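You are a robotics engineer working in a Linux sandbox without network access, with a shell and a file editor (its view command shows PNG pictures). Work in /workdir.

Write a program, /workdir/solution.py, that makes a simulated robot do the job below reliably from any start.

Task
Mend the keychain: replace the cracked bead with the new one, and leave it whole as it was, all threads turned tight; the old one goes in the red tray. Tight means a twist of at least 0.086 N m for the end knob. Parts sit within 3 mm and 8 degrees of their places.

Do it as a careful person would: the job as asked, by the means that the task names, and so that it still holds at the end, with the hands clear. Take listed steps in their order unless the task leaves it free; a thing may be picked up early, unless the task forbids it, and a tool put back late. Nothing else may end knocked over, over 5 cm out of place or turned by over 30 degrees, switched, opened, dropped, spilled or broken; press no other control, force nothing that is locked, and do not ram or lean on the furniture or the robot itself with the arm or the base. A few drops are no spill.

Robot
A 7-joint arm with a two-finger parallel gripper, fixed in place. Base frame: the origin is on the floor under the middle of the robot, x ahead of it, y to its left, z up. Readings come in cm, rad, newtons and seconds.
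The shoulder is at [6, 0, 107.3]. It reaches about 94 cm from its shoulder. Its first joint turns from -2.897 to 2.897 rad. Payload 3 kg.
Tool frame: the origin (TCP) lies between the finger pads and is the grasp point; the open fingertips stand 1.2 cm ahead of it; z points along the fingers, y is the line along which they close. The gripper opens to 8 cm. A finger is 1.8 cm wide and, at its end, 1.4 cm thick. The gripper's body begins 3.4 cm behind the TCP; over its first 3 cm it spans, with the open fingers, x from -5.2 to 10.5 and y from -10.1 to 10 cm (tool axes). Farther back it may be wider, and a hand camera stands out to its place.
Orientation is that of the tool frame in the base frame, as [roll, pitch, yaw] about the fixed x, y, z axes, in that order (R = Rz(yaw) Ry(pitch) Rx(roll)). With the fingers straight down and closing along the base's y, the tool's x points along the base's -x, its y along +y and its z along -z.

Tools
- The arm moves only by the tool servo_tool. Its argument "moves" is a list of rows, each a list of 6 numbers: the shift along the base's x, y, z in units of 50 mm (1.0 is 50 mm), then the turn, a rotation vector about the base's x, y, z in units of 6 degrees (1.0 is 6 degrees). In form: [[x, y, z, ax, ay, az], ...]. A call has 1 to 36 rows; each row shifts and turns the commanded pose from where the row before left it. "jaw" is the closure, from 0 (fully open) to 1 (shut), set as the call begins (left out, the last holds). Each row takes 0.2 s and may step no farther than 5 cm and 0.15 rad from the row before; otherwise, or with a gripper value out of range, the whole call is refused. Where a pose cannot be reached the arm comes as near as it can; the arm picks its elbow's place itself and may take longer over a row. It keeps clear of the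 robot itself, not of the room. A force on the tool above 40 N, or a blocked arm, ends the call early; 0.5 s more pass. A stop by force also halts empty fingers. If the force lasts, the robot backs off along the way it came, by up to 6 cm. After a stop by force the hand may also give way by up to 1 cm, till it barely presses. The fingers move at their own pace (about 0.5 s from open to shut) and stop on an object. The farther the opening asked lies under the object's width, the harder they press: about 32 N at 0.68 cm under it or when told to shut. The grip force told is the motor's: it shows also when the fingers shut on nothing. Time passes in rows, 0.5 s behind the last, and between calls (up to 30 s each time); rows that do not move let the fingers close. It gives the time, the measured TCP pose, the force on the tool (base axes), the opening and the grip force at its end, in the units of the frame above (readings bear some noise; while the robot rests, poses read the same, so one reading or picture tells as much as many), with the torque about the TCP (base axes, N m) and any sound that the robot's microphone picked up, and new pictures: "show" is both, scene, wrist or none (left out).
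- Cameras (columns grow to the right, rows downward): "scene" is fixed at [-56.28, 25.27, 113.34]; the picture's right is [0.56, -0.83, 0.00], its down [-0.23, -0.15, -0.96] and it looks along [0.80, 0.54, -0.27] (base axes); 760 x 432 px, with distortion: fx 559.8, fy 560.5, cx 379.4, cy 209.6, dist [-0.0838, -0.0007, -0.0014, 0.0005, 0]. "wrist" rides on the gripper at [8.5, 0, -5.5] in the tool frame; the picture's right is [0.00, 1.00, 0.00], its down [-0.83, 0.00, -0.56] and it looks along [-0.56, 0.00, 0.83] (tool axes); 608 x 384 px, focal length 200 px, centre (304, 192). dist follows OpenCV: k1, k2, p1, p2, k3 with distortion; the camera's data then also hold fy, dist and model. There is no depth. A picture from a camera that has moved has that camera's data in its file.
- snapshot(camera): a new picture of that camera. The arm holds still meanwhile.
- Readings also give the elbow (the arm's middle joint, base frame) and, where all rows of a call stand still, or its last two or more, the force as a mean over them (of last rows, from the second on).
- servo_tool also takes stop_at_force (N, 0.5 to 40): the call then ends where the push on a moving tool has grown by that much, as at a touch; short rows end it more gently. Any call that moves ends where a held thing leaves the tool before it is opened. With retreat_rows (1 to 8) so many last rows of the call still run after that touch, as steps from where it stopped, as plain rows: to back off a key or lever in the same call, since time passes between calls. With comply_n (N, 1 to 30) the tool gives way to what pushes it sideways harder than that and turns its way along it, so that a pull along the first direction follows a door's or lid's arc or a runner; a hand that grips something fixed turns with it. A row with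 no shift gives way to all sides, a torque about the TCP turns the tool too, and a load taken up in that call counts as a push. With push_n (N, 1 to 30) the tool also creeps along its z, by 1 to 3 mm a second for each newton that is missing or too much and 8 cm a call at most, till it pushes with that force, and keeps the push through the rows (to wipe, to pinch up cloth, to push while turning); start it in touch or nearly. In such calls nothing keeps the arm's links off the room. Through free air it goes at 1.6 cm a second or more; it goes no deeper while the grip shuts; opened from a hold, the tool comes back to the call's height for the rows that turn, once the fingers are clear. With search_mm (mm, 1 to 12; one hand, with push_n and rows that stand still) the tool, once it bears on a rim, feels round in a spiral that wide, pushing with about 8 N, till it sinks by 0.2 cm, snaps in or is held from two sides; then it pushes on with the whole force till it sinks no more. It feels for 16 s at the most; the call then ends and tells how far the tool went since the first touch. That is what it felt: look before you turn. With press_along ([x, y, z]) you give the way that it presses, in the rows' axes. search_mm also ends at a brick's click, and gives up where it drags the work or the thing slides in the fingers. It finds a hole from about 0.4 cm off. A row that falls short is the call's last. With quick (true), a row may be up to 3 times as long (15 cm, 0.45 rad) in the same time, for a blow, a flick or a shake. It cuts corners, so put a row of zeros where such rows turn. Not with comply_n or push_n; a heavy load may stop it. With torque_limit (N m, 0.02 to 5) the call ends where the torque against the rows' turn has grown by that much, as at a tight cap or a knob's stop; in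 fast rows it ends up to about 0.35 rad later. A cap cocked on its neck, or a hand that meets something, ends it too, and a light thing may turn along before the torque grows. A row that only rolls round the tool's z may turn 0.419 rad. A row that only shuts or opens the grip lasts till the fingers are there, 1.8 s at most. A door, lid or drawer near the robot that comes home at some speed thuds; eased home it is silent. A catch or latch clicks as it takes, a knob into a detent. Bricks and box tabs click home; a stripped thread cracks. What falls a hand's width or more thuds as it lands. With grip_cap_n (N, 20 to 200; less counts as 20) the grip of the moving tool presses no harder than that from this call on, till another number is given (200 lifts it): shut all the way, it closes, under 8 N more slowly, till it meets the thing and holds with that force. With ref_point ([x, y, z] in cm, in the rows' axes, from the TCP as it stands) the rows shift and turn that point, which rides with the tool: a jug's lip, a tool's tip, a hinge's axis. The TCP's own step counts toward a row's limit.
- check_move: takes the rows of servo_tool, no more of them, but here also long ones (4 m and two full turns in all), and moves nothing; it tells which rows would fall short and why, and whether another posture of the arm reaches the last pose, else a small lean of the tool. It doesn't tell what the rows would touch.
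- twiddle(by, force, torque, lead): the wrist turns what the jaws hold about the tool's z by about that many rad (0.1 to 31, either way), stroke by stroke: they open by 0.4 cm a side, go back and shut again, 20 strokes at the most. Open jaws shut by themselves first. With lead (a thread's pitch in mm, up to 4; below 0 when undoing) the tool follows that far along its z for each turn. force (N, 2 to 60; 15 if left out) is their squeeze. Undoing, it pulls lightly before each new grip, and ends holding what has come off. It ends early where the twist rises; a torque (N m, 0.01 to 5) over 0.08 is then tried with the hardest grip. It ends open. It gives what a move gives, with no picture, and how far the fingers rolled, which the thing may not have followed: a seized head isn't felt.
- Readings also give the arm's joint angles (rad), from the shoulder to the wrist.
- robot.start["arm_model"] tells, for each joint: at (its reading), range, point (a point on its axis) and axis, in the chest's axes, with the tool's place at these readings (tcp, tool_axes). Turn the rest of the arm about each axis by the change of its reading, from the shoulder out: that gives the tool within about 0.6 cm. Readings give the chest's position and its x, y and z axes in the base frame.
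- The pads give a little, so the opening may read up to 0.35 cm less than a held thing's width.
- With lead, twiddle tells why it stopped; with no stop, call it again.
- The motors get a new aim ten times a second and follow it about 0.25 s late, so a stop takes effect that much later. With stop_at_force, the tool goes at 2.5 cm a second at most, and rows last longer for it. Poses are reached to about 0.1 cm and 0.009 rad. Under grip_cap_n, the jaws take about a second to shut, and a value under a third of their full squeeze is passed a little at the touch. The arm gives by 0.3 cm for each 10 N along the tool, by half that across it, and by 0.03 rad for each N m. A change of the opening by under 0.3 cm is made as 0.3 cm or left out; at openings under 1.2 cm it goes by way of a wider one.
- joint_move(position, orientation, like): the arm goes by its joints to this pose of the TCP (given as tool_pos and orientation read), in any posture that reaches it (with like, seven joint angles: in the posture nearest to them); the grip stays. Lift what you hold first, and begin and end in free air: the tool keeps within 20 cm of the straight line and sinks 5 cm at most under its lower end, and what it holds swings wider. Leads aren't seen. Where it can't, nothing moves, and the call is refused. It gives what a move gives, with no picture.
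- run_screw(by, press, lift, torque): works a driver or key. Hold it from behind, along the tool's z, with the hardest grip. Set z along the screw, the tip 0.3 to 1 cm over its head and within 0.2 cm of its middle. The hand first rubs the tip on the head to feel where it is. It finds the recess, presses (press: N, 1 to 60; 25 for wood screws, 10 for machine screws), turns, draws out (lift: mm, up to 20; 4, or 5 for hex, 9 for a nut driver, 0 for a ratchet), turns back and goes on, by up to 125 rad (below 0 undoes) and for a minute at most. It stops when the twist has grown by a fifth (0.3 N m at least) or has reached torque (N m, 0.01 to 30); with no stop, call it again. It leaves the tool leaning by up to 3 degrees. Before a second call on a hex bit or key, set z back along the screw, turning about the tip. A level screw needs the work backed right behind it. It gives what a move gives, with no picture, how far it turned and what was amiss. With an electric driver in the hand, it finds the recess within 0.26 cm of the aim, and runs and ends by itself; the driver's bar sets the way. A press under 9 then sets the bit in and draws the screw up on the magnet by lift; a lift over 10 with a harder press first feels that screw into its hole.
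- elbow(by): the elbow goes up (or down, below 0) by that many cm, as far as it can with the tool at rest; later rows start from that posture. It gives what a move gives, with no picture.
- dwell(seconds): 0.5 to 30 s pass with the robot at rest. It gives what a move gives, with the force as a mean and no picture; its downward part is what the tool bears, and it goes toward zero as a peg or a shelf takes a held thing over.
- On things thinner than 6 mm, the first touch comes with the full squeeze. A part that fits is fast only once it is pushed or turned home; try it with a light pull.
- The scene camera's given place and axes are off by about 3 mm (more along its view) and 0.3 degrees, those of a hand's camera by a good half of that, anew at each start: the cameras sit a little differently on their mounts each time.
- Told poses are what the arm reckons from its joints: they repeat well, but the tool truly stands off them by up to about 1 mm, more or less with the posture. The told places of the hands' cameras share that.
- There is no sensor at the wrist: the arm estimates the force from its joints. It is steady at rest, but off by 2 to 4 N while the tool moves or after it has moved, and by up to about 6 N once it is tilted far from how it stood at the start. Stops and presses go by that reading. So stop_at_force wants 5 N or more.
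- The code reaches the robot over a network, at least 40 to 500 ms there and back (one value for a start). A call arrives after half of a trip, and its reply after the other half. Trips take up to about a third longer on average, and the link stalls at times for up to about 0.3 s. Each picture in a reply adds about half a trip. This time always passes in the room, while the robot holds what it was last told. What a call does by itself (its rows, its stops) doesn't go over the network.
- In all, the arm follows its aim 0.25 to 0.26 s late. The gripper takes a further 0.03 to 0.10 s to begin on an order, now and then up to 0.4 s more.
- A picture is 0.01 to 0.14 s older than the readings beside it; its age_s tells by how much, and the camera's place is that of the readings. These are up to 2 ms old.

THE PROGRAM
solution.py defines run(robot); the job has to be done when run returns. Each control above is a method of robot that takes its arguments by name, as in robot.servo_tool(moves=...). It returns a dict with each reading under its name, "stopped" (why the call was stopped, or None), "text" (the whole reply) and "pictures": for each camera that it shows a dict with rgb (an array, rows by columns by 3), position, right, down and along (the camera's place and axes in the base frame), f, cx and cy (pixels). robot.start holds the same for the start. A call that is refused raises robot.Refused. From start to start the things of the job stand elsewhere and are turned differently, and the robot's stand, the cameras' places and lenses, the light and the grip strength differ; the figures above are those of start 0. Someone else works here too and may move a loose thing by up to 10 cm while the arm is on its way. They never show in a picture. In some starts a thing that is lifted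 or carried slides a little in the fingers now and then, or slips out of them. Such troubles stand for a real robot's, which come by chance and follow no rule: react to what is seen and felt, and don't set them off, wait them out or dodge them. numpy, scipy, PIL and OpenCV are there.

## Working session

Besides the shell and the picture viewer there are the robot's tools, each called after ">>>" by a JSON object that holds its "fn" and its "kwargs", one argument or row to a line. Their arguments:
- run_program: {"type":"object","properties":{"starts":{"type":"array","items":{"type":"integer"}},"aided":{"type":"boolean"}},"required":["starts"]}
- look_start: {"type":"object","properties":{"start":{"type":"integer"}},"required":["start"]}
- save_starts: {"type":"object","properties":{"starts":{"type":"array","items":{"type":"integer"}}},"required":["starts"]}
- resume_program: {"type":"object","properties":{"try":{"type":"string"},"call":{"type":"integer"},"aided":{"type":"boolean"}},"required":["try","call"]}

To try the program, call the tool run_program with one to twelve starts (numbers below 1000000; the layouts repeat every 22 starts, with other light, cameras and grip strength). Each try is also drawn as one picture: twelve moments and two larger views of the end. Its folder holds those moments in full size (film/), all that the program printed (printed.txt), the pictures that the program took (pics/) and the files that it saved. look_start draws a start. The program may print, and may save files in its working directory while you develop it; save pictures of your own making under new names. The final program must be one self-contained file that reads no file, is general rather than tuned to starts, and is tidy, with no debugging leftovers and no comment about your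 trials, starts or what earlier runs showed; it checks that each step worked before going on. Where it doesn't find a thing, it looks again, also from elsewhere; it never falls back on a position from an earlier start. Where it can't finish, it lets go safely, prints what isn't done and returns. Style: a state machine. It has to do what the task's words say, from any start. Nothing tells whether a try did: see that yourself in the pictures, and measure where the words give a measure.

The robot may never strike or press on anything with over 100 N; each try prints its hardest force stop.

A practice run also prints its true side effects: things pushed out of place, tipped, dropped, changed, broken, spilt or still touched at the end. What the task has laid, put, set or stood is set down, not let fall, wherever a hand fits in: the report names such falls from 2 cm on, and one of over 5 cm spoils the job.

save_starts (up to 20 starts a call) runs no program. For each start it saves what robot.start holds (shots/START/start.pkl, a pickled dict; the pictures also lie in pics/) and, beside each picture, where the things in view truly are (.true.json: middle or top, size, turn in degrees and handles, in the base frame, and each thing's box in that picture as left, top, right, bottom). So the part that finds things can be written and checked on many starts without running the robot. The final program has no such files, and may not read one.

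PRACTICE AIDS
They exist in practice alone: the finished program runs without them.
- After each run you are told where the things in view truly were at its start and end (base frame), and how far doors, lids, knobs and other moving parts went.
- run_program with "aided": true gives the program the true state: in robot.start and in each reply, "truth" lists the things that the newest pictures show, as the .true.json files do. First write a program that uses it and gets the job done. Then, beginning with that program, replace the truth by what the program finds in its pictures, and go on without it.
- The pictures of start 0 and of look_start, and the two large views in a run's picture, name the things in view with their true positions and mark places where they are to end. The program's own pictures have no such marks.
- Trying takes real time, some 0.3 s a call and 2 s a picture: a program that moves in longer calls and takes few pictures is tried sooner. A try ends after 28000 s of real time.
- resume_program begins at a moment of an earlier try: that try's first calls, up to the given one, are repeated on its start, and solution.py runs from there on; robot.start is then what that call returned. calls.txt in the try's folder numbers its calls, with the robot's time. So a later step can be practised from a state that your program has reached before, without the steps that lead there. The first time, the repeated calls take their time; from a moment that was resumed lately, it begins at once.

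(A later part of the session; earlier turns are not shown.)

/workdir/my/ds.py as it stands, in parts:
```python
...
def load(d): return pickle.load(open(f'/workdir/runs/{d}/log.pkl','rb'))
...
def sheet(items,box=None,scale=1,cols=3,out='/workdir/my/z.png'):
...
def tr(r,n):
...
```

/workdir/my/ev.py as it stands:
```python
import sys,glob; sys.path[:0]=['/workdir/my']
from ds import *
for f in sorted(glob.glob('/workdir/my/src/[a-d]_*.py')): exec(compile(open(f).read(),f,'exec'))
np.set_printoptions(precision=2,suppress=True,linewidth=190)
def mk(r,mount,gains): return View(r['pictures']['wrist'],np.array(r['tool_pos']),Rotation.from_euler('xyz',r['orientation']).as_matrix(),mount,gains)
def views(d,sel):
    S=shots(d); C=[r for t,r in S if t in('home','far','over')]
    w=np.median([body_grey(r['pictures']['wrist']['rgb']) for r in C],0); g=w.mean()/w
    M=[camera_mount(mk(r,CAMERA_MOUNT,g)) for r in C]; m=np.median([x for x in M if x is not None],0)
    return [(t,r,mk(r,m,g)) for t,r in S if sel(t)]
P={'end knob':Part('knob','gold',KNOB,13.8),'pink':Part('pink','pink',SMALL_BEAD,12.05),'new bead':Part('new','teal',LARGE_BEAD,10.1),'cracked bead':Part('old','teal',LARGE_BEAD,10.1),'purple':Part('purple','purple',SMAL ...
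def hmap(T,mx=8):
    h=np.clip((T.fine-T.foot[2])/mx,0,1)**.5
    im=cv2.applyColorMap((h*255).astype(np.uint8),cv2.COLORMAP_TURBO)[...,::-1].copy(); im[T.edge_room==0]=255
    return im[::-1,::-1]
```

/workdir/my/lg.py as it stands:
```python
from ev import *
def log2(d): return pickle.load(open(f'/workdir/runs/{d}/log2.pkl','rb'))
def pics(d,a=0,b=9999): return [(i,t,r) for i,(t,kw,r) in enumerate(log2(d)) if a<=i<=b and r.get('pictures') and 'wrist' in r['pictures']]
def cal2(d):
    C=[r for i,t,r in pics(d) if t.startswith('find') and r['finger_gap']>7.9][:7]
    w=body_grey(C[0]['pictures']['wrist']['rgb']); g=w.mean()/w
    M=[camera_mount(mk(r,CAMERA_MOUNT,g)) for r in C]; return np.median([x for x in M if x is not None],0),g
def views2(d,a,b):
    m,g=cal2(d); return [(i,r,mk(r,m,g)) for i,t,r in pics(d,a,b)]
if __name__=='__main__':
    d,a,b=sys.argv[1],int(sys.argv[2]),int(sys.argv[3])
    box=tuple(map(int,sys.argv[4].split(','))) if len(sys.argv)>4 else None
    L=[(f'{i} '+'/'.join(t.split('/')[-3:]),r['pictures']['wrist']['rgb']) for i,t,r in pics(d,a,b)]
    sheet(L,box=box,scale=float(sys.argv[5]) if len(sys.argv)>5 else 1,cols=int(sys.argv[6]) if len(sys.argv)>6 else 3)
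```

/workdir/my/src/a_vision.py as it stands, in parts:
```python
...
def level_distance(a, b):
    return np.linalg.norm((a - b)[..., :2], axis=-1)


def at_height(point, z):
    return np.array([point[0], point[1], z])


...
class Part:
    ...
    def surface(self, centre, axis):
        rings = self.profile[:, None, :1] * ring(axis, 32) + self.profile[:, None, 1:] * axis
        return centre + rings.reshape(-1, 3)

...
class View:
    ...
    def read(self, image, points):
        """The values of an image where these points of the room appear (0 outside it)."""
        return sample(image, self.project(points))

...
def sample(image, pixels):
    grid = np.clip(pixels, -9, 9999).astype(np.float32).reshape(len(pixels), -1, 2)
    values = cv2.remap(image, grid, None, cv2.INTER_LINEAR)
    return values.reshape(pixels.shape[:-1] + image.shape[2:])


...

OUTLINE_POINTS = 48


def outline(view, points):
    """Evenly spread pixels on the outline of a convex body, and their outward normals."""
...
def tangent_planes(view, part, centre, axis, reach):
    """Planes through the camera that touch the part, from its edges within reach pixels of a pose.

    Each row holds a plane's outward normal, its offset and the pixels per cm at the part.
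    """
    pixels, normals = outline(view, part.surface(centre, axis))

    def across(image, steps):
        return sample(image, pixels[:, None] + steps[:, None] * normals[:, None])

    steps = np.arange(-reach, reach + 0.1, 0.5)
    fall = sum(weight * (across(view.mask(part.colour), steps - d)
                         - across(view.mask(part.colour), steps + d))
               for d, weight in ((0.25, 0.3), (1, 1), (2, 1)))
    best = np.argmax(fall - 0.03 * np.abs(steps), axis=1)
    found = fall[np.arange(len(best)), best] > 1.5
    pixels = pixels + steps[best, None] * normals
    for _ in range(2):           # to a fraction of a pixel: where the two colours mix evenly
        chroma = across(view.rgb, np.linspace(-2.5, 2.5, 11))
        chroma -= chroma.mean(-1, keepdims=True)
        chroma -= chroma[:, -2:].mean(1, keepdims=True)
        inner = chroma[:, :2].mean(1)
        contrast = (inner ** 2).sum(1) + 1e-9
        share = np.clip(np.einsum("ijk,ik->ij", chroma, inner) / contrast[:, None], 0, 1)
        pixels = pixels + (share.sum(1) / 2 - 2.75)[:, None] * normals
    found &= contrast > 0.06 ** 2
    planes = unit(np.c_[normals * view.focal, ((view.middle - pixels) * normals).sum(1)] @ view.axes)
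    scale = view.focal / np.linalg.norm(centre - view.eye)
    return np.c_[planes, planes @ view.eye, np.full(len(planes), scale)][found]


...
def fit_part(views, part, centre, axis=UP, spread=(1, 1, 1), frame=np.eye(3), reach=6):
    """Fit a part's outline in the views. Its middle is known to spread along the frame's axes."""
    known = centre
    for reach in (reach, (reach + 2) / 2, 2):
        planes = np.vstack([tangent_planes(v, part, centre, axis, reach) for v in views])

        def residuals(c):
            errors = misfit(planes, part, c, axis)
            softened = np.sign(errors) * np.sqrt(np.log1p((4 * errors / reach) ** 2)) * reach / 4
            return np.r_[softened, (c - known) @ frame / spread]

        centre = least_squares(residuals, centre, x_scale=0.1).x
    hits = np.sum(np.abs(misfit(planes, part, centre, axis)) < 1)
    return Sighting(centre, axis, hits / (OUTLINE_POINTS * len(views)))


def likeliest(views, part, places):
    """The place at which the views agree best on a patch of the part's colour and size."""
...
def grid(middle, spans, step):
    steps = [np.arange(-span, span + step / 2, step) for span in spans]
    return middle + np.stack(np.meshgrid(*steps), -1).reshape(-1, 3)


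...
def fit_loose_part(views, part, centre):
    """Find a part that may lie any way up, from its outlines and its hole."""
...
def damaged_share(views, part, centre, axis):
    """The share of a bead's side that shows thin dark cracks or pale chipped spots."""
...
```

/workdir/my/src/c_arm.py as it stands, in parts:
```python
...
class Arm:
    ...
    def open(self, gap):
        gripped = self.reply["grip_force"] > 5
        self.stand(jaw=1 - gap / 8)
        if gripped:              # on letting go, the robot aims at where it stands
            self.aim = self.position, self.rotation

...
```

```bash
cd /workdir/my; cat > cut.py <<'EOF'
"""cut.py RUN name:a-b ...  -> /tmp/cut_RUN_name.pkl with (replies, tags, mount, gains, foot)"""
from lg import *
import lg
d=sys.argv[1]; L=log2(d); lg.log2=lambda d_:L
m,g=cal2(d)
foot=None
for s in sys.argv[2:]:
    n,r=s.split(':'); a,b=map(int,r.split('-'))
    G=[(i,t,r) for i,t,r in pics(d,a,b)]
    pickle.dump((G,m,g),open(f'/tmp/cut_{d}_{n}.pkl','wb')); print(n,[(i,t.split('/')[-2]) for i,t,r in G])
EOF
python cut.py 026_start15 k1:749-757 k2:778-790 k3:791-835 k4:986-1019 sv:0-31; python cut.py 026_start29 n1:263-273 sv1:274-282 n2:283-298 n3:360-367 sv:0-31
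cat > sh.py <<'EOF'
from ev import *
def cut(n):
    G,m,g=pickle.load(open(f'/tmp/cut_{n}.pkl','rb')); return [(i,t,r,mk(r,m,g)) for i,t,r in G]
if __name__=='__main__':
    it=[]
    for n in sys.argv[1:]:
        it+=[(f'{n[4:]} {i}',r['pictures']['wrist']['rgb']) for i,t,r,v in cut(n)]
    sheet(it,box=(124,0,484,260),cols=4)
EOF
python sh.py 026_start15_k1 026_start15_k2 026_start15_k4
```

```text
k1 [(751, 'examine'), (753, 'examine'), (755, 'examine'), (757, 'examine')]
k2 [(780, 'examine'), (782, 'examine'), (784, 'examine'), (786, 'examine'), (788, 'examine'), (790, 'examine')]
k3 [(793, 'views_from_above'), (795, 'views_from_above'), (797, 'views_from_above'), (799, 'views_from_above'), (801, 'examine'), (803, 'examine'), (805, 'examine'), (807, 'examine'), (809, 'examine'), (811, 'examine'), (813, 'examine'), (815, 'examine'), (817, 'examine'), (819, 'examine'), (821, 'examine'), (823, 'examine'), (825, 'examine'), (827, 'examine'), (829, 'examine'), (831, 'examine'), (833, 'examine'), (835, 'examine')]
k4 [(988, 'examine'), (990, 'examine'), (992, 'examine'), (994, 'examine'), (996, 'examine'), (998, 'examine'), (1000, 'examine'), (1003, 'views_from_above'), (1005, 'views_from_above'), (1007, 'views_from_above'), (1009, 'views_from_above'), (1011, 'examine'), (1013, 'examine'), (1015, 'examine'), (1017, 'examine'), (1019, 'examine')]
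n1 [(264, 'look_at_bar'), (266, 'look_at_bar'), (269, 'examine'), (271, 'examine'), (273, 'examine')]
sv1 [(276, 'views_from_above'), (278, 'views_from_above'), (280, 'views_from_above'), (282, 'views_from_above')]
n2 [(284, 'examine'), (286, 'examine'), (288, 'examine'), (290, 'examine'), (292, 'examine'), (294, 'examine'), (296, 'examine'), (298, 'examine')]
n3 [(361, 'examine'), (363, 'examine'), (365, 'examine'), (367, 'examine')]Traceback (most recent call last):
  File "/workdir/my/cut.py", line 10, in <module>
    pickle.dump((G,m,g),open(f'/tmp/cut_{d}_{n}.pkl','wb')); print(n,[(i,t.split('/')[-2]) for i,t,r in G])
                                                                         ~~~~~~~~~~~~^^^^
IndexError: list index out of range
Traceback (most recent call last):
  File "/workdir/my/cut.py", line 10, in <module>
    pickle.dump((G,m,g),open(f'/tmp/cut_{d}_{n}.pkl','wb')); print(n,[(i,t.split('/')[-2]) for i,t,r in G])
                                                                         ~~~~~~~~~~~~^^^^
IndexError: list index out of range
```

View /workdir/my/z.png

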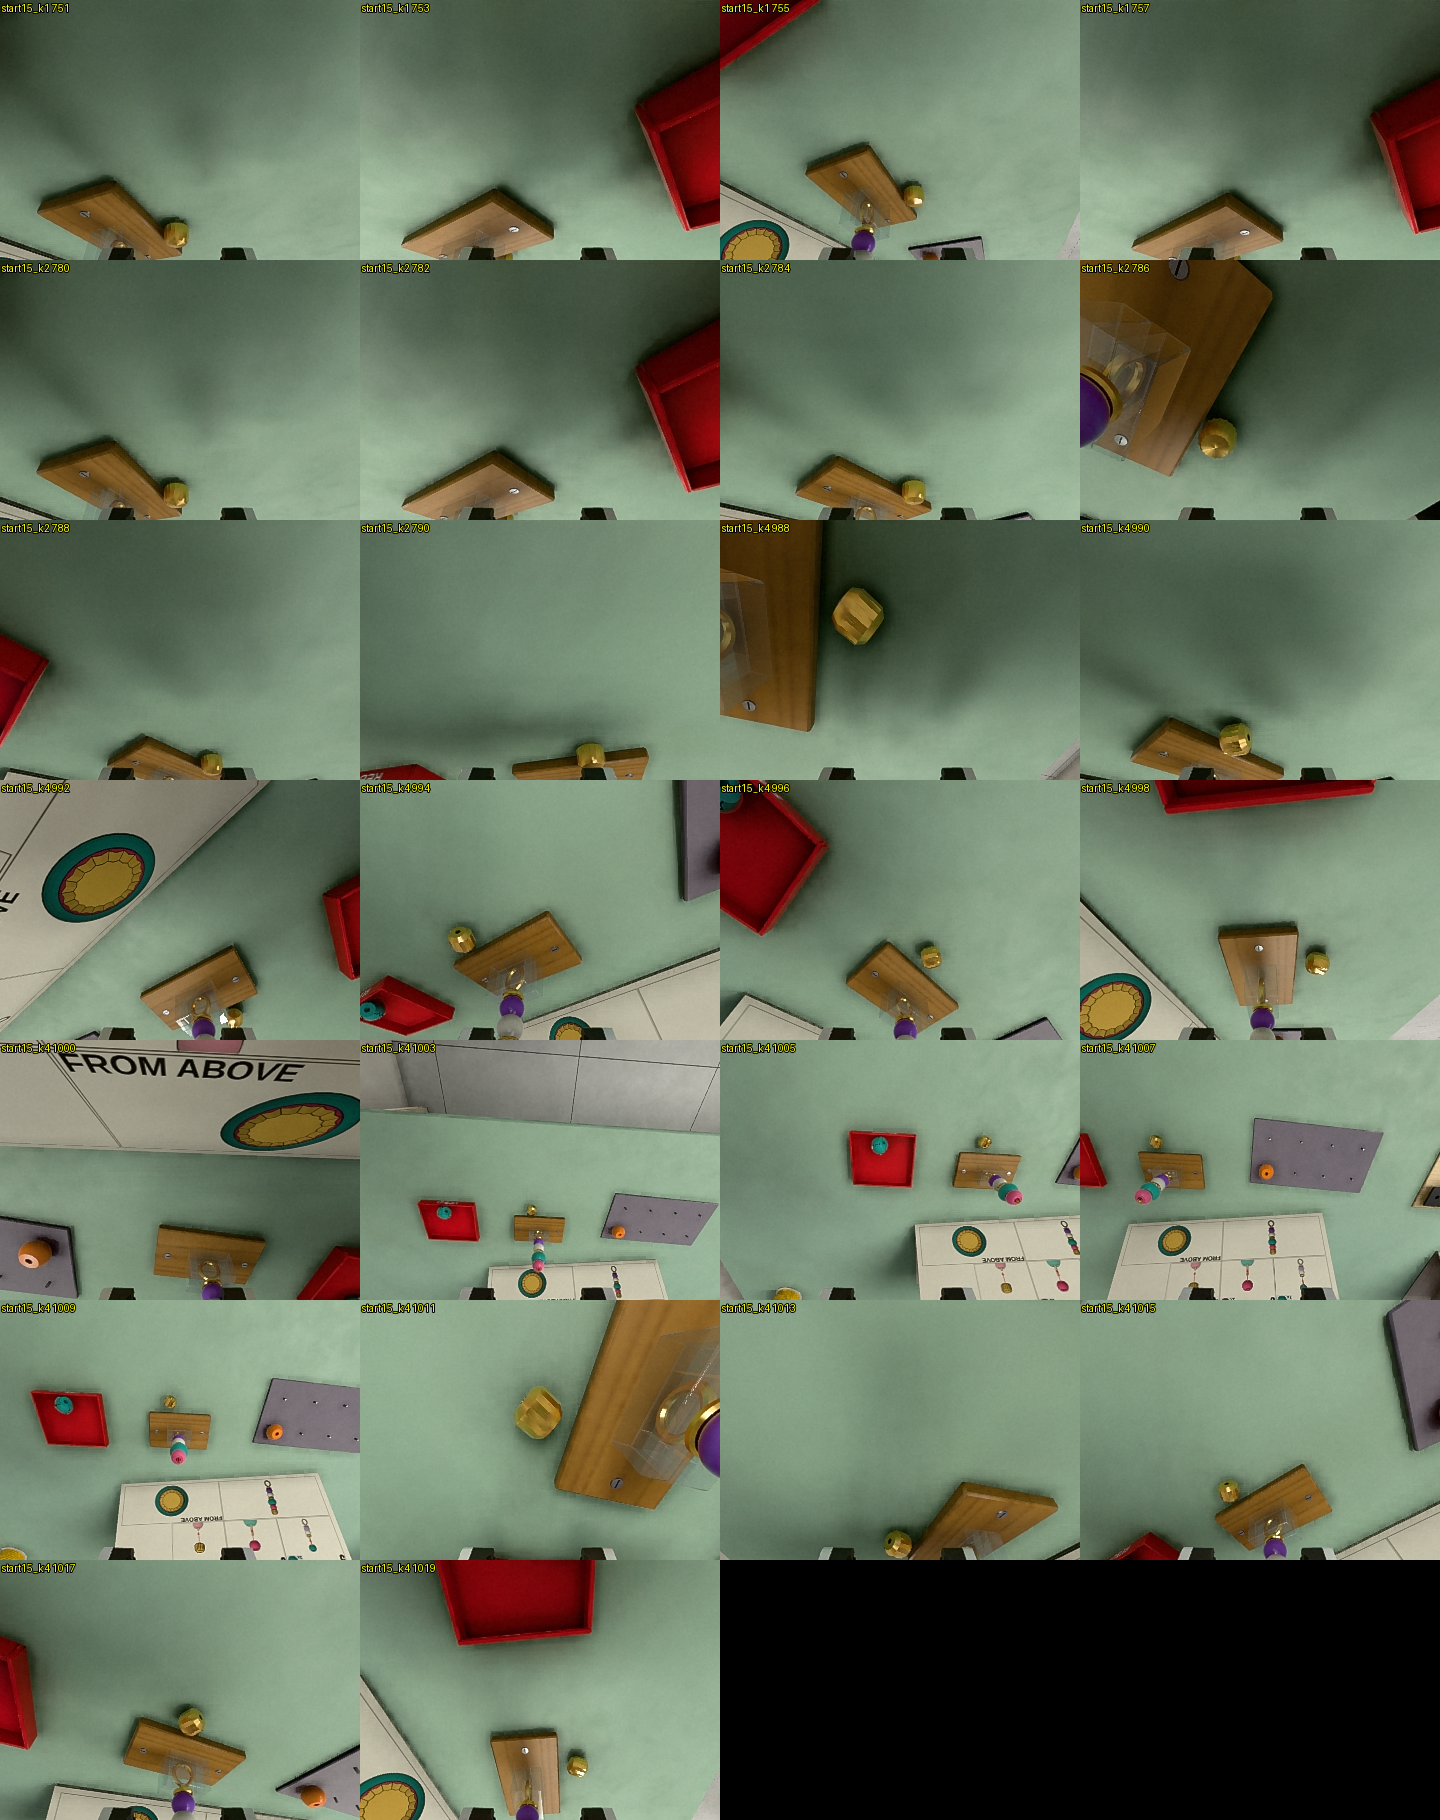

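```bash
cd /workdir/my; python sh.py 026_start29_n2 026_start29_n3; python - <<'EOF'
import json
t=json.load(open('/workdir/start0/pics/000_scene.true.json')) if __import__('os').path.exists('/workdir/start0/pics/000_scene.true.json') else json.load(open(sorted(__import__('glob').glob('/workdir/shots/0/pics/*scene*.true.json'))[0]))
for x in (t if isinstance(t,list) else t.get('things',t)): print(x)
EOF
```

```text
{'name': 'small bead', 'centre': [2.0, 71.5, 79.5], 'size': [2.0, 1.9, 1.7], 'yaw': 0.0, 'tilt': 0, 'foot_top_z': [78.7, 80.4], 'box': [335, 291, 350, 304]}
{'name': 'small bead', 'centre': [2.0, 71.5, 81.2], 'size': [2.0, 1.9, 1.7], 'yaw': 0.0, 'tilt': 0, 'foot_top_z': [80.4, 82.1], 'box': [335, 280, 350, 293]}
{'name': 'spacer bead', 'centre': [2.0, 71.5, 82.5], 'size': [1.8, 1.7, 0.9], 'yaw': 0.0, 'tilt': 0, 'foot_top_z': [82.1, 83.0], 'box': [336, 275, 349, 282]}
{'name': 'new bead', 'centre': [-9.0, 63.6, 75.7], 'size': [2.5, 2.4, 2.2], 'yaw': 23.0, 'tilt': 0, 'foot_top_z': [74.6, 76.8], 'box': [329, 360, 351, 383]}
{'name': 'small bead', 'centre': [2.0, 71.5, 86.0], 'size': [2.0, 1.9, 1.7], 'yaw': 0.0, 'tilt': 0, 'foot_top_z': [85.2, 86.9], 'box': [334, 248, 349, 262]}
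{'name': 'end knob', 'centre': [2.0, 71.5, 87.8], 'size': [2.0, 1.9, 1.8], 'yaw': 0.0, 'tilt': 0, 'foot_top_z': [86.9, 88.7], 'box': [334, 235, 349, 250]}
{'name': 'cracked bead', 'centre': [2.0, 71.5, 84.1], 'size': [2.5, 2.4, 2.2], 'yaw': 0.0, 'tilt': 0, 'foot_top_z': [83.0, 85.2], 'box': [333, 259, 352, 277]}
{'name': 'red tray', 'top': [21.0, 70.5, 74.4], 'size': [10.2, 8.2], 'yaw': 0.0}
{'name': 'keychain bar', 'centre': [2.0, 71.5, 81.3], 'size': [2.3, 1.8, 12.3], 'yaw': 0.0, 'tilt': 0, 'foot_top_z': [75.2, 87.5], 'box': [337, 301, 350, 324]}
{'name': 'scrap tray', 'centre': [21.0, 70.5, 74.9], 'size': [11.0, 9.0, 1.8], 'yaw': 0.0, 'tilt': 0, 'foot_top_z': [74.0, 75.8], 'box': [377, 264, 453, 307]}
```

View /workdir/my/z.png

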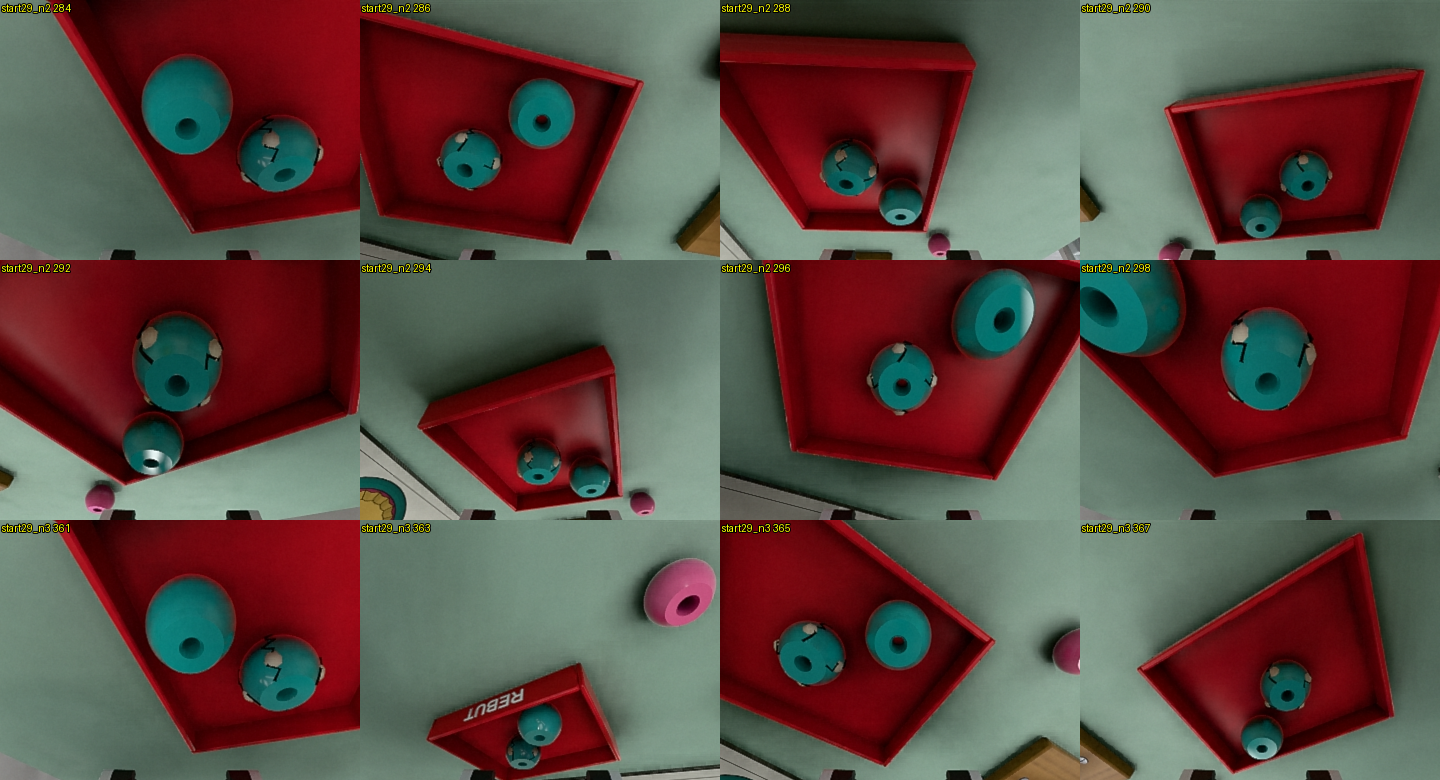

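```bash
cd /workdir/my; cat > t22.py <<'EOF'
from lg import *
import lg
d=sys.argv[1]; L=log2(d); lg.log2=lambda d_:L
m,g=cal2(d)
# groups of consecutive examine pictures
G=[];cur=[]
for i,t,r in pics(d):
    if 'examine' in t and (not cur or i-cur[-1][0]<=3) and len(cur)<4: cur.append((i,t,r))
    else:
        if len(cur)==4: G.append(cur)
        cur=[(i,t,r)] if 'examine' in t else []
keep=[]
for c in G:
    who='new bead' if c[0][1].startswith('thread_new') else 'cracked bead' if c[0][1].startswith('scrap') else 'end knob' if c[0][1].startswith(('screw_on','park_knob')) else 'pink'
    keep.append((c,who))
    if 'bead' not in who: continue
    T=[tr(r,who) for i,t,r in c if tr(r,who)]
    if not T: continue
    V=[mk(r,m,g) for i,t,r in c]; p=P[who]
    s=fit_loose_part(V,p,np.array(T[-1]['centre']))
    print(d[4:],c[0][0],who[:3],'%.2f'%s.score,s.centre-T[-1]['centre'],'%.3f'%damaged_share(V,p,s.centre,s.axis),np.round(np.sort([damaged_share([v],p,s.centre,s.axis) for v in V])*100,1))
pickle.dump((keep,m,g),open(f'/tmp/ex_{d}.pkl','wb'))
EOF
for d in 025_start0 025_start3 025_start7 026_start15 026_start29 026_start33 026_start35; do python t22.py $d; done
```

```text
start0 167 cra 0.33 [0.07 0.01 0.08] 0.237 [14.3 15.5 20.2 32.6]
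start0 184 new 0.85 [ 0.05 -0.01  0.07] 0.000 [0. 0. 0. 0.]
start3 163 cra 0.29 [0.07 0.11 0.1 ] 0.201 [12.  12.2 18.3 26.7]
start3 171 cra 0.33 [0.15 0.08 0.12] 0.181 [ 9.2 14.  15.3 28.8]
start3 188 new 0.76 [0.03 0.01 0.11] 0.000 [0. 0. 0. 0.]
start7 174 cra 0.30 [-0.1  -0.03  0.03] 0.196 [ 9.2 11.4 23.1 27. ]
start7 182 cra 0.32 [-0.09 -0.    0.04] 0.181 [ 8.6 13.5 22.2 23.1]
start7 190 cra 0.29 [0.04 0.1  0.02] 0.229 [13.2 13.7 27.9 30.2]
start7 198 cra 0.23 [ 0.06 -0.01 -0.01] 0.256 [11.2 14.3 26.2 32.2]
start7 215 cra 0.28 [-0.09  0.02  0.03] 0.162 [ 8.7 12.6 16.  21.2]
start7 223 cra 0.32 [-0.09  0.09  0.  ] 0.162 [ 9.6 11.6 15.1 24.6]
start7 240 new 0.83 [-0.01  0.    0.08] 0.000 [0. 0. 0. 0.]
start15 168 cra 0.77 [0.05 0.01 0.01] 0.099 [ 9.5  9.5 10.1 10.2]
start15 206 cra 0.62 [ 0.08 -0.06 -0.01] 0.139 [ 8.2 13.2 19.7 25.4]
start15 231 cra 0.69 [-0.02 -0.01 -0.07] 0.099 [ 6.9 10.1 10.8 11.6]
start15 252 cra 0.50 [-0.04 -0.07 -0.06] 0.122 [ 5.7  9.4  9.9 32.5]
start15 271 new 0.76 [ 0.07 -0.01  0.  ] 0.005 [0.  0.  0.  1.2]
start15 297 new 0.74 [ 0.03 -0.08 -0.01] 0.002 [0.  0.  0.  0.5]
start15 329 new 0.60 [ 0.   -0.06 -0.04] 0.023 [0.9 2.2 3.3 3.4]
start15 350 new 0.79 [ 0.07 -0.1   0.  ] 0.001 [0.  0.  0.  0.3]
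start15 382 new 0.74 [ 0.   -0.11 -0.02] 0.003 [0.  0.  0.2 0.6]
start15 414 new 0.69 [ 0.1  -0.14 -0.03] 0.020 [0.8 1.8 2.2 2.7]
start15 438 new 0.69 [ 0.09 -0.13 -0.05] 0.020 [1.2 1.5 1.6 3.5]
start15 462 new 0.80 [ 0.09 -0.13 -0.04] 0.025 [0.7 2.3 4.2 4.5]
start15 485 new 0.87 [ 0.04 -0.04  0.01] 0.000 [0. 0. 0. 0.]
start29 165 cra 0.55 [-0.03 -0.1   0.12] 0.122 [ 8.5 12.1 17.3 18.4]
start29 189 cra 0.59 [-0.09  0.02  0.1 ] 0.130 [ 8.7 12.3 13.4 14.3]
start29 211 cra 0.28 [-0.1  -0.04  0.05] 0.201 [11.1 17.3 18.6 23.9]
start29 219 cra 0.32 [-0.03  0.01  0.07] 0.204 [13.2 15.7 25.5 26.5]
start29 236 new 0.76 [-0.08 -0.04  0.07] 0.001 [0.  0.  0.1 0.3]
start29 284 new 0.36 [-0.15  0.01  0.06] 0.037 [0.  0.5 3.9 5.8]
start29 292 new 0.29 [-0.15 -0.    0.05] 0.063 [ 0.   0.1  6.2 11.2]
start29 317 new 0.41 [-0.07  0.1   0.15] 0.019 [0.  0.  2.4 3.7]
start29 325 new 0.37 [-0.11  0.07  0.14] 0.099 [ 0.   6.2 10.9 14.4]
start29 344 new 0.49 [-0.05  0.09  0.04] 0.098 [ 0.   1.4  2.8 21.4]
start29 361 new 0.33 [-0.15 -0.02  0.45] 0.001 [0.  0.  0.  0.3]
start29 397 new 0.50 [-0.01  0.03  0.04] 0.000 [0. 0. 0. 0.]
start29 429 new 0.68 [-0.06 -0.01  0.01] 0.013 [0.  0.3 2.5 2.8]
start29 450 new 0.59 [-0.05 -0.01  0.  ] 0.001 [0.  0.  0.  0.3]
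start29 476 new 0.71 [-0.08  0.02  0.01] 0.000 [0. 0. 0. 0.]
start29 508 new 0.69 [-0.07  0.    0.06] 0.001 [0.  0.  0.  0.2]
start33 165 cra 0.64 [ 0.03 -0.    0.03] 0.134 [11.2 13.5 13.6 17.5]
start33 190 cra 0.73 [-0.04 -0.   -0.  ] 0.085 [ 4.5  7.5  9.4 12.1]
start33 211 cra 0.42 [-0.01 -0.07  0.04] 0.113 [ 7.3  7.8 12.5 14.7]
start33 228 new 0.70 [-0.04  0.03  0.04] 0.000 [0. 0. 0. 0.]
start33 260 new 0.64 [-0.08  0.07  0.01] 0.003 [0. 0. 0. 1.]
start33 282 new 0.69 [-0.04  0.01  0.01] 0.000 [0. 0. 0. 0.]
start33 314 new 0.70 [-0.02  0.11 -0.  ] 0.000 [0. 0. 0. 0.]
start33 335 new 0.72 [-0.03  0.06  0.07] 0.000 [0. 0. 0. 0.]
start33 367 new 0.67 [-0.02  0.04 -0.01] 0.000 [0. 0. 0. 0.]
start35 168 cra 0.71 [ 0.13 -0.12 -0.02] 0.062 [2.2 6.3 8.5 8.8]
start35 192 cra 0.79 [ 0.17 -0.12 -0.01] 0.062 [5.1 6.  7.4 8. ]
start35 213 cra 0.67 [ 0.12 -0.03  0.04] 0.123 [ 7.8  9.   9.6 23.3]
start35 235 cra 0.29 [ 0.05 -0.11 -0.03] 0.125 [ 5.4 10.2 13.6 15.8]
start35 252 new 0.75 [ 0.1  -0.12  0.05] 0.000 [0. 0. 0. 0.]
start35 278 new 0.71 [ 0.08 -0.14  0.02] 0.000 [0. 0. 0. 0.]
start35 310 new 0.76 [ 0.1  -0.09 -0.06] 0.001 [0.  0.  0.  0.6]
start35 332 new 0.79 [ 0.07 -0.1  -0.05] 0.001 [0.  0.  0.  0.3]
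start35 353 new 0.71 [ 0.09 -0.1  -0.04] 0.000 [0. 0. 0. 0.]
start35 379 new 0.84 [ 0.11 -0.14  0.01] 0.004 [0.3 0.3 0.5 0.6]
start35 404 new 0.82 [ 0.09 -0.09  0.01] 0.000 [0. 0. 0. 0.]
start35 436 new 0.72 [ 0.13 -0.08 -0.06] 0.006 [0.  0.  1.  1.1]
start35 458 new 0.85 [ 0.17 -0.11  0.02] 0.000 [0. 0. 0. 0.]
start35 490 new 0.79 [ 0.18 -0.12 -0.  ] 0.001 [0.  0.  0.  0.2]
```

```bash
cd /workdir/my; cp -r src src_026; cat > t23.py <<'EOF'
from ev import *
def true_axis(t):
    return None
res=[]
for f in sorted(glob.glob('/tmp/ex_*.pkl')):
    keep,m,g=pickle.load(open(f,'rb'))
    for c,who in keep:
        T=[tr(r,who) for i,t,r in c if tr(r,who)]
        if len(T)<3 or np.ptp([t['centre'] for t in T],axis=0).max()>0.15: continue
        C=np.array(T[-1]['centre'])
        if max(level_distance(np.array(r['tool_pos']),C) for i,t,r in c)>9: continue
        V=[mk(r,m,g) for i,t,r in c]; p=P[who]
        centre=likeliest(V,p,grid(at_height(C+[.7,-.5,0],75.6),(2.5,2.5,1),0.2))
        s=fit_loose_part(V,p,fit_part(V,p,centre,reach=10).centre)
        tilt=np.degrees(np.arccos(s.axis[2])); tt=T[-1]['tilt']
        if p.reversible: tt=min(tt,180-tt)
        res.append((f[11:-4],c[0][0],who[:3],s.score,np.linalg.norm(s.centre-C),abs(tilt-tt),tt))
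for r in res:
    if r[3]<0.5 or r[4]>0.22 or r[5]>12: print(*r[:3],'score %.2f err %.2f tilt err %.0f of %.0f'%r[3:])
A=np.array([r[3:] for r in res]); print(len(A),'score pct',np.percentile(A[:,0],[0,5,50]),'err',np.percentile(A[:,1],[50,95,100]),'tilt bad',(A[:,2]>12).sum())
EOF
python t23.py
```

```text
_start0 167 cra score 0.33 err 0.11 tilt err 0 of 0
_start3 163 cra score 0.29 err 0.17 tilt err 0 of 0
_start3 171 cra score 0.33 err 0.21 tilt err 0 of 0
_start7 174 cra score 0.30 err 0.10 tilt err 0 of 0
_start7 182 cra score 0.30 err 0.10 tilt err 0 of 0
_start7 190 cra score 0.29 err 0.11 tilt err 0 of 0
_start7 198 cra score 0.24 err 0.07 tilt err 0 of 0
_start7 215 cra score 0.28 err 0.10 tilt err 0 of 0
_start7 223 cra score 0.31 err 0.12 tilt err 0 of 0
_start15 252 cra score 0.49 err 0.10 tilt err 15 of 60
_start29 211 cra score 0.26 err 0.12 tilt err 0 of 0
_start29 219 cra score 0.31 err 0.09 tilt err 0 of 0
_start29 284 new score 0.36 err 0.16 tilt err 0 of 0
_start29 292 new score 0.30 err 0.16 tilt err 0 of 0
_start29 317 new score 0.36 err 0.19 tilt err 0 of 0
_start29 344 new score 0.49 err 0.11 tilt err 0 of 0
_start29 361 new score 0.33 err 0.48 tilt err 0 of 0
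_start33 211 cra score 0.41 err 0.08 tilt err 2 of 60
_start35 235 cra score 0.35 err 0.28 tilt err 0 of 0
_start35 558 pin score 0.82 err 0.23 tilt err 1 of 59
_start35 633 pin score 0.49 err 0.16 tilt err 74 of 0
_start35 704 pin score 0.79 err 0.14 tilt err 58 of 0
118 score pct [0.24 0.3  0.74] err [0.12 0.21 0.48] tilt bad 3
```

```bash
cd /workdir/my; python - <<'EOF'
import re
p='src/a_vision.py'; s=open(p).read()
s=s.replace('''OUTLINE_POINTS = 48
''','''OUTLINE_POINTS = 48
FINEST = 16                      # pixels per cm; in closer views, reflections at an edge count for more
''')
s=s.replace('''    pixels, normals = outline(view, part.surface(centre, axis))

    def across(image, steps):
        return sample(image, pixels[:, None] + steps[:, None] * normals[:, None])

    steps = np.arange(-reach, reach + 0.1, 0.5)
''','''    pixels, normals = outline(view, part.surface(centre, axis))
    scale = view.focal / np.linalg.norm(centre - view.eye)

    def across(image, steps):
        return sample(image, pixels[:, None] + steps[:, None] * normals[:, None])

    steps = np.arange(-reach, reach + 0.1, 0.5) * max(1, scale / FINEST)
''')
s=s.replace('''    scale = view.focal / np.linalg.norm(centre - view.eye)
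    return np.c_[planes, planes @ view.eye, np.full(len(planes), scale)][found]''','''    return np.c_[planes, planes @ view.eye, np.full(len(planes), min(scale, FINEST))][found]''')
open(p,'w').write(s)
EOF
python t23.py; sed -i 's/np.abs(misfit(planes, part, centre, axis)) < 1)/np.abs(misfit(planes, part, centre, axis)) < 1.4)/' src/a_vision.py; python t23.py
```

```text
_start0 167 cra score 0.41 err 0.11 tilt err 0 of 0
_start3 163 cra score 0.34 err 0.17 tilt err 0 of 0
_start3 171 cra score 0.34 err 0.20 tilt err 0 of 0
_start7 174 cra score 0.36 err 0.10 tilt err 0 of 0
_start7 182 cra score 0.41 err 0.10 tilt err 0 of 0
_start7 190 cra score 0.40 err 0.11 tilt err 0 of 0
_start7 198 cra score 0.29 err 0.07 tilt err 0 of 0
_start7 215 cra score 0.41 err 0.09 tilt err 0 of 0
_start7 223 cra score 0.39 err 0.12 tilt err 0 of 0
_start29 211 cra score 0.39 err 0.12 tilt err 0 of 0
_start29 219 cra score 0.39 err 0.07 tilt err 0 of 0
_start29 284 new score 0.42 err 0.16 tilt err 0 of 0
_start29 292 new score 0.36 err 0.17 tilt err 0 of 0
_start29 361 new score 0.38 err 0.47 tilt err 0 of 0
_start35 235 cra score 0.46 err 0.27 tilt err 0 of 0
_start35 558 pin score 0.85 err 0.22 tilt err 1 of 59
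118 score pct [0.29 0.38 0.81] err [0.11 0.21 0.47] tilt bad 0
_start3 163 cra score 0.46 err 0.17 tilt err 0 of 0
_start3 171 cra score 0.40 err 0.20 tilt err 0 of 0
_start7 174 cra score 0.49 err 0.10 tilt err 0 of 0
_start7 190 cra score 0.48 err 0.11 tilt err 0 of 0
_start7 198 cra score 0.38 err 0.07 tilt err 0 of 0
_start7 215 cra score 0.48 err 0.09 tilt err 0 of 0
_start7 223 cra score 0.44 err 0.12 tilt err 0 of 0
_start29 211 cra score 0.48 err 0.12 tilt err 0 of 0
_start29 219 cra score 0.47 err 0.07 tilt err 0 of 0
_start29 292 new score 0.46 err 0.17 tilt err 0 of 0
_start29 361 new score 0.48 err 0.47 tilt err 0 of 0
_start35 235 cra score 0.54 err 0.27 tilt err 0 of 0
_start35 558 pin score 0.91 err 0.22 tilt err 1 of 59
118 score pct [0.38 0.48 0.88] err [0.11 0.21 0.47] tilt bad 0
```

```bash
cd /workdir/my; cat > t24.py <<'EOF'
from ev import *
res=[]
for f in sorted(glob.glob('/tmp/ex_026*.pkl')):
    keep,m,g=pickle.load(open(f,'rb'))
    for c,who in keep:
        V=[mk(r,m,g) for i,t,r in c]
        T=[tr(r,who) for i,t,r in c if tr(r,who)]
        if not T: continue
        C=np.array(T[-1]['centre'])
        if level_distance(C,np.array([2,71.5,0]))>9: continue
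        for place in [np.array([2,71.5,75.6])+np.array(o) for o in ([0,0,0],[2.5,0,0],[-2.5,0,0],[0,-2,0],[0,7,0],[5,7,0])]:
            K=[tr(r,'end knob') for i,t,r in c if tr(r,'end knob')]
            p=P['end knob']
            centre=likeliest(V,p,grid(place,(2.5,2.5,1),0.2))
            s=fit_loose_part(V,p,fit_part(V,p,centre,reach=10).centre)
            if K and np.linalg.norm(s.centre-K[-1]['centre'])<0.5: continue
            res.append(s.score)
            if s.score>0.2: print(f[11:-4],c[0][0],'%.2f'%s.score,s.centre-[2,71.5,74])
print(len(res),np.percentile(res,[50,90,100]))
EOF
python t24.py
```

```text
_start15 382 0.29 [4.69 2.25 0.33]
_start15 414 0.24 [ 0.18 -0.54  2.7 ]
_start15 414 0.24 [ 0.18 -0.54  2.7 ]
_start15 438 0.25 [ 0.29 -0.17  2.42]
_start15 438 0.21 [-1.85 -3.22  1.16]
_start15 462 0.24 [ 0.32 -0.77  2.86]
_start15 462 0.24 [ 0.32 -0.77  2.86]
_start15 462 0.24 [ 0.32 -0.77  2.86]
_start15 462 0.24 [ 0.32 -0.77  2.86]
_start15 462 0.22 [ 2.25 10.39  3.44]
_start15 462 0.23 [ 2.23 10.39  3.43]
_start15 639 0.22 [0.33 0.   2.69]
_start15 639 0.22 [0.33 0.   2.69]
_start15 719 0.23 [ 0.34 -0.55  2.85]
_start15 719 0.25 [ 0.14 -0.26  2.51]
_start15 719 0.23 [ 0.21 -0.33  2.68]
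_start15 719 0.23 [ 2.44 -2.36  0.76]
_start15 751 0.37 [4.56 2.15 0.43]
_start15 751 0.23 [-3.15  2.36  0.68]
_start15 780 0.20 [-1.71  2.54  0.94]
_start15 780 0.36 [ 4.7  -2.36  0.59]
_start15 780 0.22 [-1.71  2.51  0.9 ]
_start15 817 0.27 [0.3  0.47 2.74]
_start15 817 0.28 [0.3  0.47 2.74]
_start15 817 0.28 [0.3  0.47 2.74]
_start15 825 0.22 [ 0.33 -0.23  3.17]
_start15 825 0.25 [-0.04  0.52  3.23]
_start15 825 0.22 [ 0.33 -0.23  3.17]
_start15 988 0.36 [ 0.13 -0.04  2.65]
_start15 988 0.36 [ 0.13 -0.04  2.65]
_start15 988 0.36 [ 0.13 -0.04  2.65]
_start15 1011 0.33 [ 0.06 -0.1   2.61]
_start15 1011 0.32 [ 0.18 -0.1   2.65]
_start15 1011 0.32 [ 0.17 -0.09  2.64]
_start29 165 0.28 [0.01 0.04 2.73]
_start29 165 0.28 [ 0.22 -1.72  3.31]
_start29 165 0.27 [ 0.24 -1.74  3.32]
_start29 576 0.22 [ 0.04 -0.12  2.41]
_start29 576 0.31 [ 4.55 -2.33  0.6 ]
_start29 576 0.27 [-2.47 -2.31  0.87]
_start29 576 0.27 [-2.48 -2.3   0.87]
_start29 695 0.24 [ 0.28 -0.37  2.81]
_start29 695 0.26 [ 0.52 -0.78  3.04]
_start29 695 0.24 [ 0.28 -0.37  2.81]
_start29 786 0.33 [4.6  2.34 0.59]
107 [0.18 0.28 0.37]
```

```bash
cd /workdir; for r in 026_start29 026_start33 026_start35; do echo == $r; cat runs/$r/notes.txt | cut -c1-150 | grep ">>\|  !\|offer\|pull\|twist\|examine.* no\|survey" | grep -v "injected\|tip is not\|left the tool; the commanded pose is now" | tail -n +2| grep -v "pull \[0.[3-5].* 0.[2-5]" ; done
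```

```text
== 026_start29
[108 152] pull [ 0.38 -0.03]
[273 438] examine new bead at [17.85 67.35 75.41] no
[282 454] survey (False,)
[290 475] examine new bead at [18.86 67.8  75.41] no
[298 492] examine new bead at [21.64 70.43 75.41] no
[315 526] survey (True,)
[323 544] examine new bead at [18.85 67.84 75.41] no
[331 561] examine new bead at [21.33 70.72 75.41] no
[331 561] >> Trying to thread the new bead: the new bead is nowhere to be seen
[350 595] examine new bead at [17.85 67.35 75.41] no
[359 614] survey (False,)
[377 652] >> Trying to thread the new bead: the arm fell short of its aim
[462 805]   ! thread_new/thread/fetch_upright/pick_up/rise/move stopped in row 5: the held thing left the tool; the commanded pose is  [] 
[524 914] offer depth 0.75
[630 1110] examine pink bead at [21.4  75.83 75.41] no
[639 1128] survey (False,)
[733 1317] offer depth 0.71
[898 1610] offer depth 0.15
[923 1768]   ! tighten the twist at the wrist rose to the torque asked for [] 8.587
[925 1781]   ! tighten the twist at the wrist rose to the torque asked for [] 0.157
[928 1786] before twist [-60.0, -4.0]
[941 1805] >> The keychain is mended.
== 026_start33
[108 154] pull [0.27 0.02]
[383 674] offer depth 0.75
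[543 980] offer depth 0.77
[940 1484] >> Not done: start the end knob on its thread; tighten the end knob; check the keychain
== 026_start35
[109 162] pull [ 0.47 -0.02]
[207 340]   ! scrap/travel stopped in row 8: the held thing left the tool; the commanded pose is  [] 
[264 462]   ! thread_new/thread/fetch_upright/pick_up/rise/move stopped in row 4: the held thing left the tool; the commanded pose is  [] 
[365 664]   ! thread_new/thread/fetch_upright/pick_up/rise/move stopped in row 5: the held thing left the tool; the commanded pose is  [] 
[506 941] offer depth 0.73
[645 1209] >> Trying to thread the pink bead: the fingers met something beside the pink bead
[668 1253] >> Trying to thread the pink bead: the fingers met something beside the pink bead
[691 1296] >> Trying to thread the pink bead: the fingers met something beside the pink bead
[772 1457]   ! thread_pink/thread/fetch_upright/set_aside/travel stopped in row 26: the held thing left the tool; the commanded pose is [] 
[804 1516] offer depth 0.75
[1177 1985] >> Not done: start the end knob on its thread; tighten the end knob; check the keychain
```

```bash
cd /workdir; grep -n "" runs/026_start35/notes.txt | sed -n '/\[6[2-9][0-9] /,/\[81[0-9] /p' | cut -c1-170 | grep -v "bar_tip\|seen_on_bar"; grep -h "pull" runs/02[56]*/notes.txt | awk '{print $4,$5,$6}' | tr '\n' ' '
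```

```text
154:[620 1164] >> Trying to thread the pink bead: injected
157:[641 1200] examine pink bead at [62.03 46.36 75.33] -> [64.26 44.   75.3 ] tilt 0 | err [ 0.06 -0.1   0.1 ] tilt 180 yaw 7.0
158:[641 1200] best_grasp [0.   0.   0.65] turn -0.05 pitch 0.00 gap 3.4 room 5.4
159:[645 1209] >> Trying to thread the pink bead: the fingers met something beside the pink bead
162:[664 1244] examine pink bead at [64.26 44.   75.33] -> [64.25 43.99 75.31] tilt 0 | err [ 0.05 -0.11  0.11] tilt 180 yaw 7.0
163:[664 1244] best_grasp [0.   0.   0.65] turn 0.40 pitch 0.00 gap 3.4 room 5.3
164:[668 1253] >> Trying to thread the pink bead: the fingers met something beside the pink bead
167:[687 1285] examine pink bead at [64.25 43.99 75.33] -> [64.28 44.02 75.3 ] tilt 0 | err [ 0.08 -0.08  0.1 ] tilt 180 yaw 7.0
168:[687 1285] best_grasp [0.   0.   0.65] turn -0.50 pitch 0.00 gap 3.4 room 6.7
169:[691 1296] >> Trying to thread the pink bead: the fingers met something beside the pink bead
172:[710 1330] examine pink bead at [64.28 44.02 75.33] -> [64.29 44.02 75.3 ] tilt 0 | err [ 0.09 -0.08  0.1 ] tilt 180 yaw 7.0
173:[710 1330] best_grasp [0.   0.   0.65] turn 0.85 pitch 0.00 gap 3.4 room 7.2
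174:[715 1342] take pink bead [ 0.   -0.    0.69] [ 0.  0. -1.] gap 1.86
175:[718 1353] INJECT drop pink bead near [-6.13  1.38  0.  ] 0.7
176:[722 1356] let_go pink bead [46.28 57.57 76.  ]
177:[723 1358] >> Trying to thread the pink bead: injected
180:[742 1389] examine pink bead at [46.28 57.57 75.33] -> [45.31 56.75 74.99] tilt 58 | err [ 0.11 -0.15 -0.01] tilt 59 yaw 117.0
181:[742 1389] best_grasp [-0.1  -0.    0.39] turn -0.95 pitch -0.24 gap 3.4 room 1.6
182:[748 1403] take pink bead [-0.12 -0.    0.43] [-0.95 -0.01 -0.32] gap 1.89
183:[749 1405] free_spot [40.97 53.59 73.93] turn -1.10 pitch -0.48 from bar 11.4
184:[751 1408] check_hold [-0.06 -0.    0.54] err [ 0.32 -0.1  -0.09] tilt 46 yaw 114.0
185:[754 1413] let_go pink bead [41.01 53.6  75.04]
186:[764 1434] examine pink bead at [41.01 53.6  75.33] -> [42.08 53.57 74.99] tilt 58 | err [ 0.08 -0.13 -0.01] tilt 121 yaw 67.0
187:[764 1434] best_grasp [-0.24  0.03  0.47] turn -1.10 pitch -0.48 gap 3.4 room 6.3
188:[770 1449] take pink bead [ 0.09 -0.    0.55] [ 0.5  -0.02 -0.86] gap 1.9
189:[771 1451] free_spot [42.93 48.09 73.93] turn 2.20 pitch 0.53 from bar 12.2
190:[772 1457]   ! thread_pink/thread/fetch_upright/set_aside/travel stopped in row 26: the held thing left the tool; the commanded pose is [] 
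191:[772 1457] >> Trying to thread the pink bead: stopped in row 26: the held thing left the tool; the commanded pose is now the measured one
192:[773 1458] let_go pink bead [42.51 49.78 86.11]
195:[794 1493] examine pink bead at [42.51 49.78 75.33] -> [38.71 58.76 75.45] tilt 0 | err [ 0.11 -0.04  0.05] tilt 0 yaw 174.0
196:[794 1493] best_grasp [0.  0.  0.4] turn -0.05 pitch 0.00 gap 3.4 room 1.8
197:[799 1506] take pink bead [-0.02 -0.    0.36] [-0. -0. -1.] gap 1.88
198:[802 1512] check_hold [-0.02 -0.    0.35] err [ 0.1  -0.12  0.02] tilt 0 yaw 164.0
199:[804 1516] offer depth 0.75
200:[806 1520] let_go pink bead [52.1  56.22 86.01]
201:[807 1521] thread_pink => THREAD_PINK
[0.38 0.38]  [0.37 0.37]  [0.36 0.37]  [0.3 0.28]  [0.34 0.31]  [0.37 0.36]  [0.38 0.36]  [ 0.33 -0.03] [0.36 0.35]  [0.34 0.32]  [0.42 0.41]  [0.36 0.35]  [0.37 0.35]  [0.38 0.39]  [0.33 0.35]  [0.4 0.05]  [0.35 0.36]  [0.31 0.31]  [0.32 0.32]  [0.4 0.41]  [0.36 0.37]  [0.42 0.4 ] [0.47 0.5 ] [0.36 0.37]  [0.38 0.02]  [0.37 0.36]  [0.36 0.36]  [0.38 0.35]  [0.38 0.37]  [0.35 0.34]  [0.34 0.35]  [0.39 0.41]  [0.37 0.38]  [ 0.36 -0.01] [0.37 0.32]  [0.44 0.42]  [0.42 0.39]  [0.37 0.38]  [0.42 0.42]  [0.42 0.43]  [0.4 0.39]  [0.44 0.45]  [ 0.38 -0.03] [0.42 0.45]  [0.35 0.33]  [0.33 0.33]  [0.4 0.4]  [0.36 0.31]  [0.39 0.4 ] [0.39 0.34]  [0.43 0.47]  [0.27 0.02]  [0.37 0.36]  [0.34 0.32]  [0.34 0.34]  [0.31 0.3 ] [0.36 0.35]  [0.37 0.35]  [0.42 0.38]  [ 0.47 -0.02] 
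```

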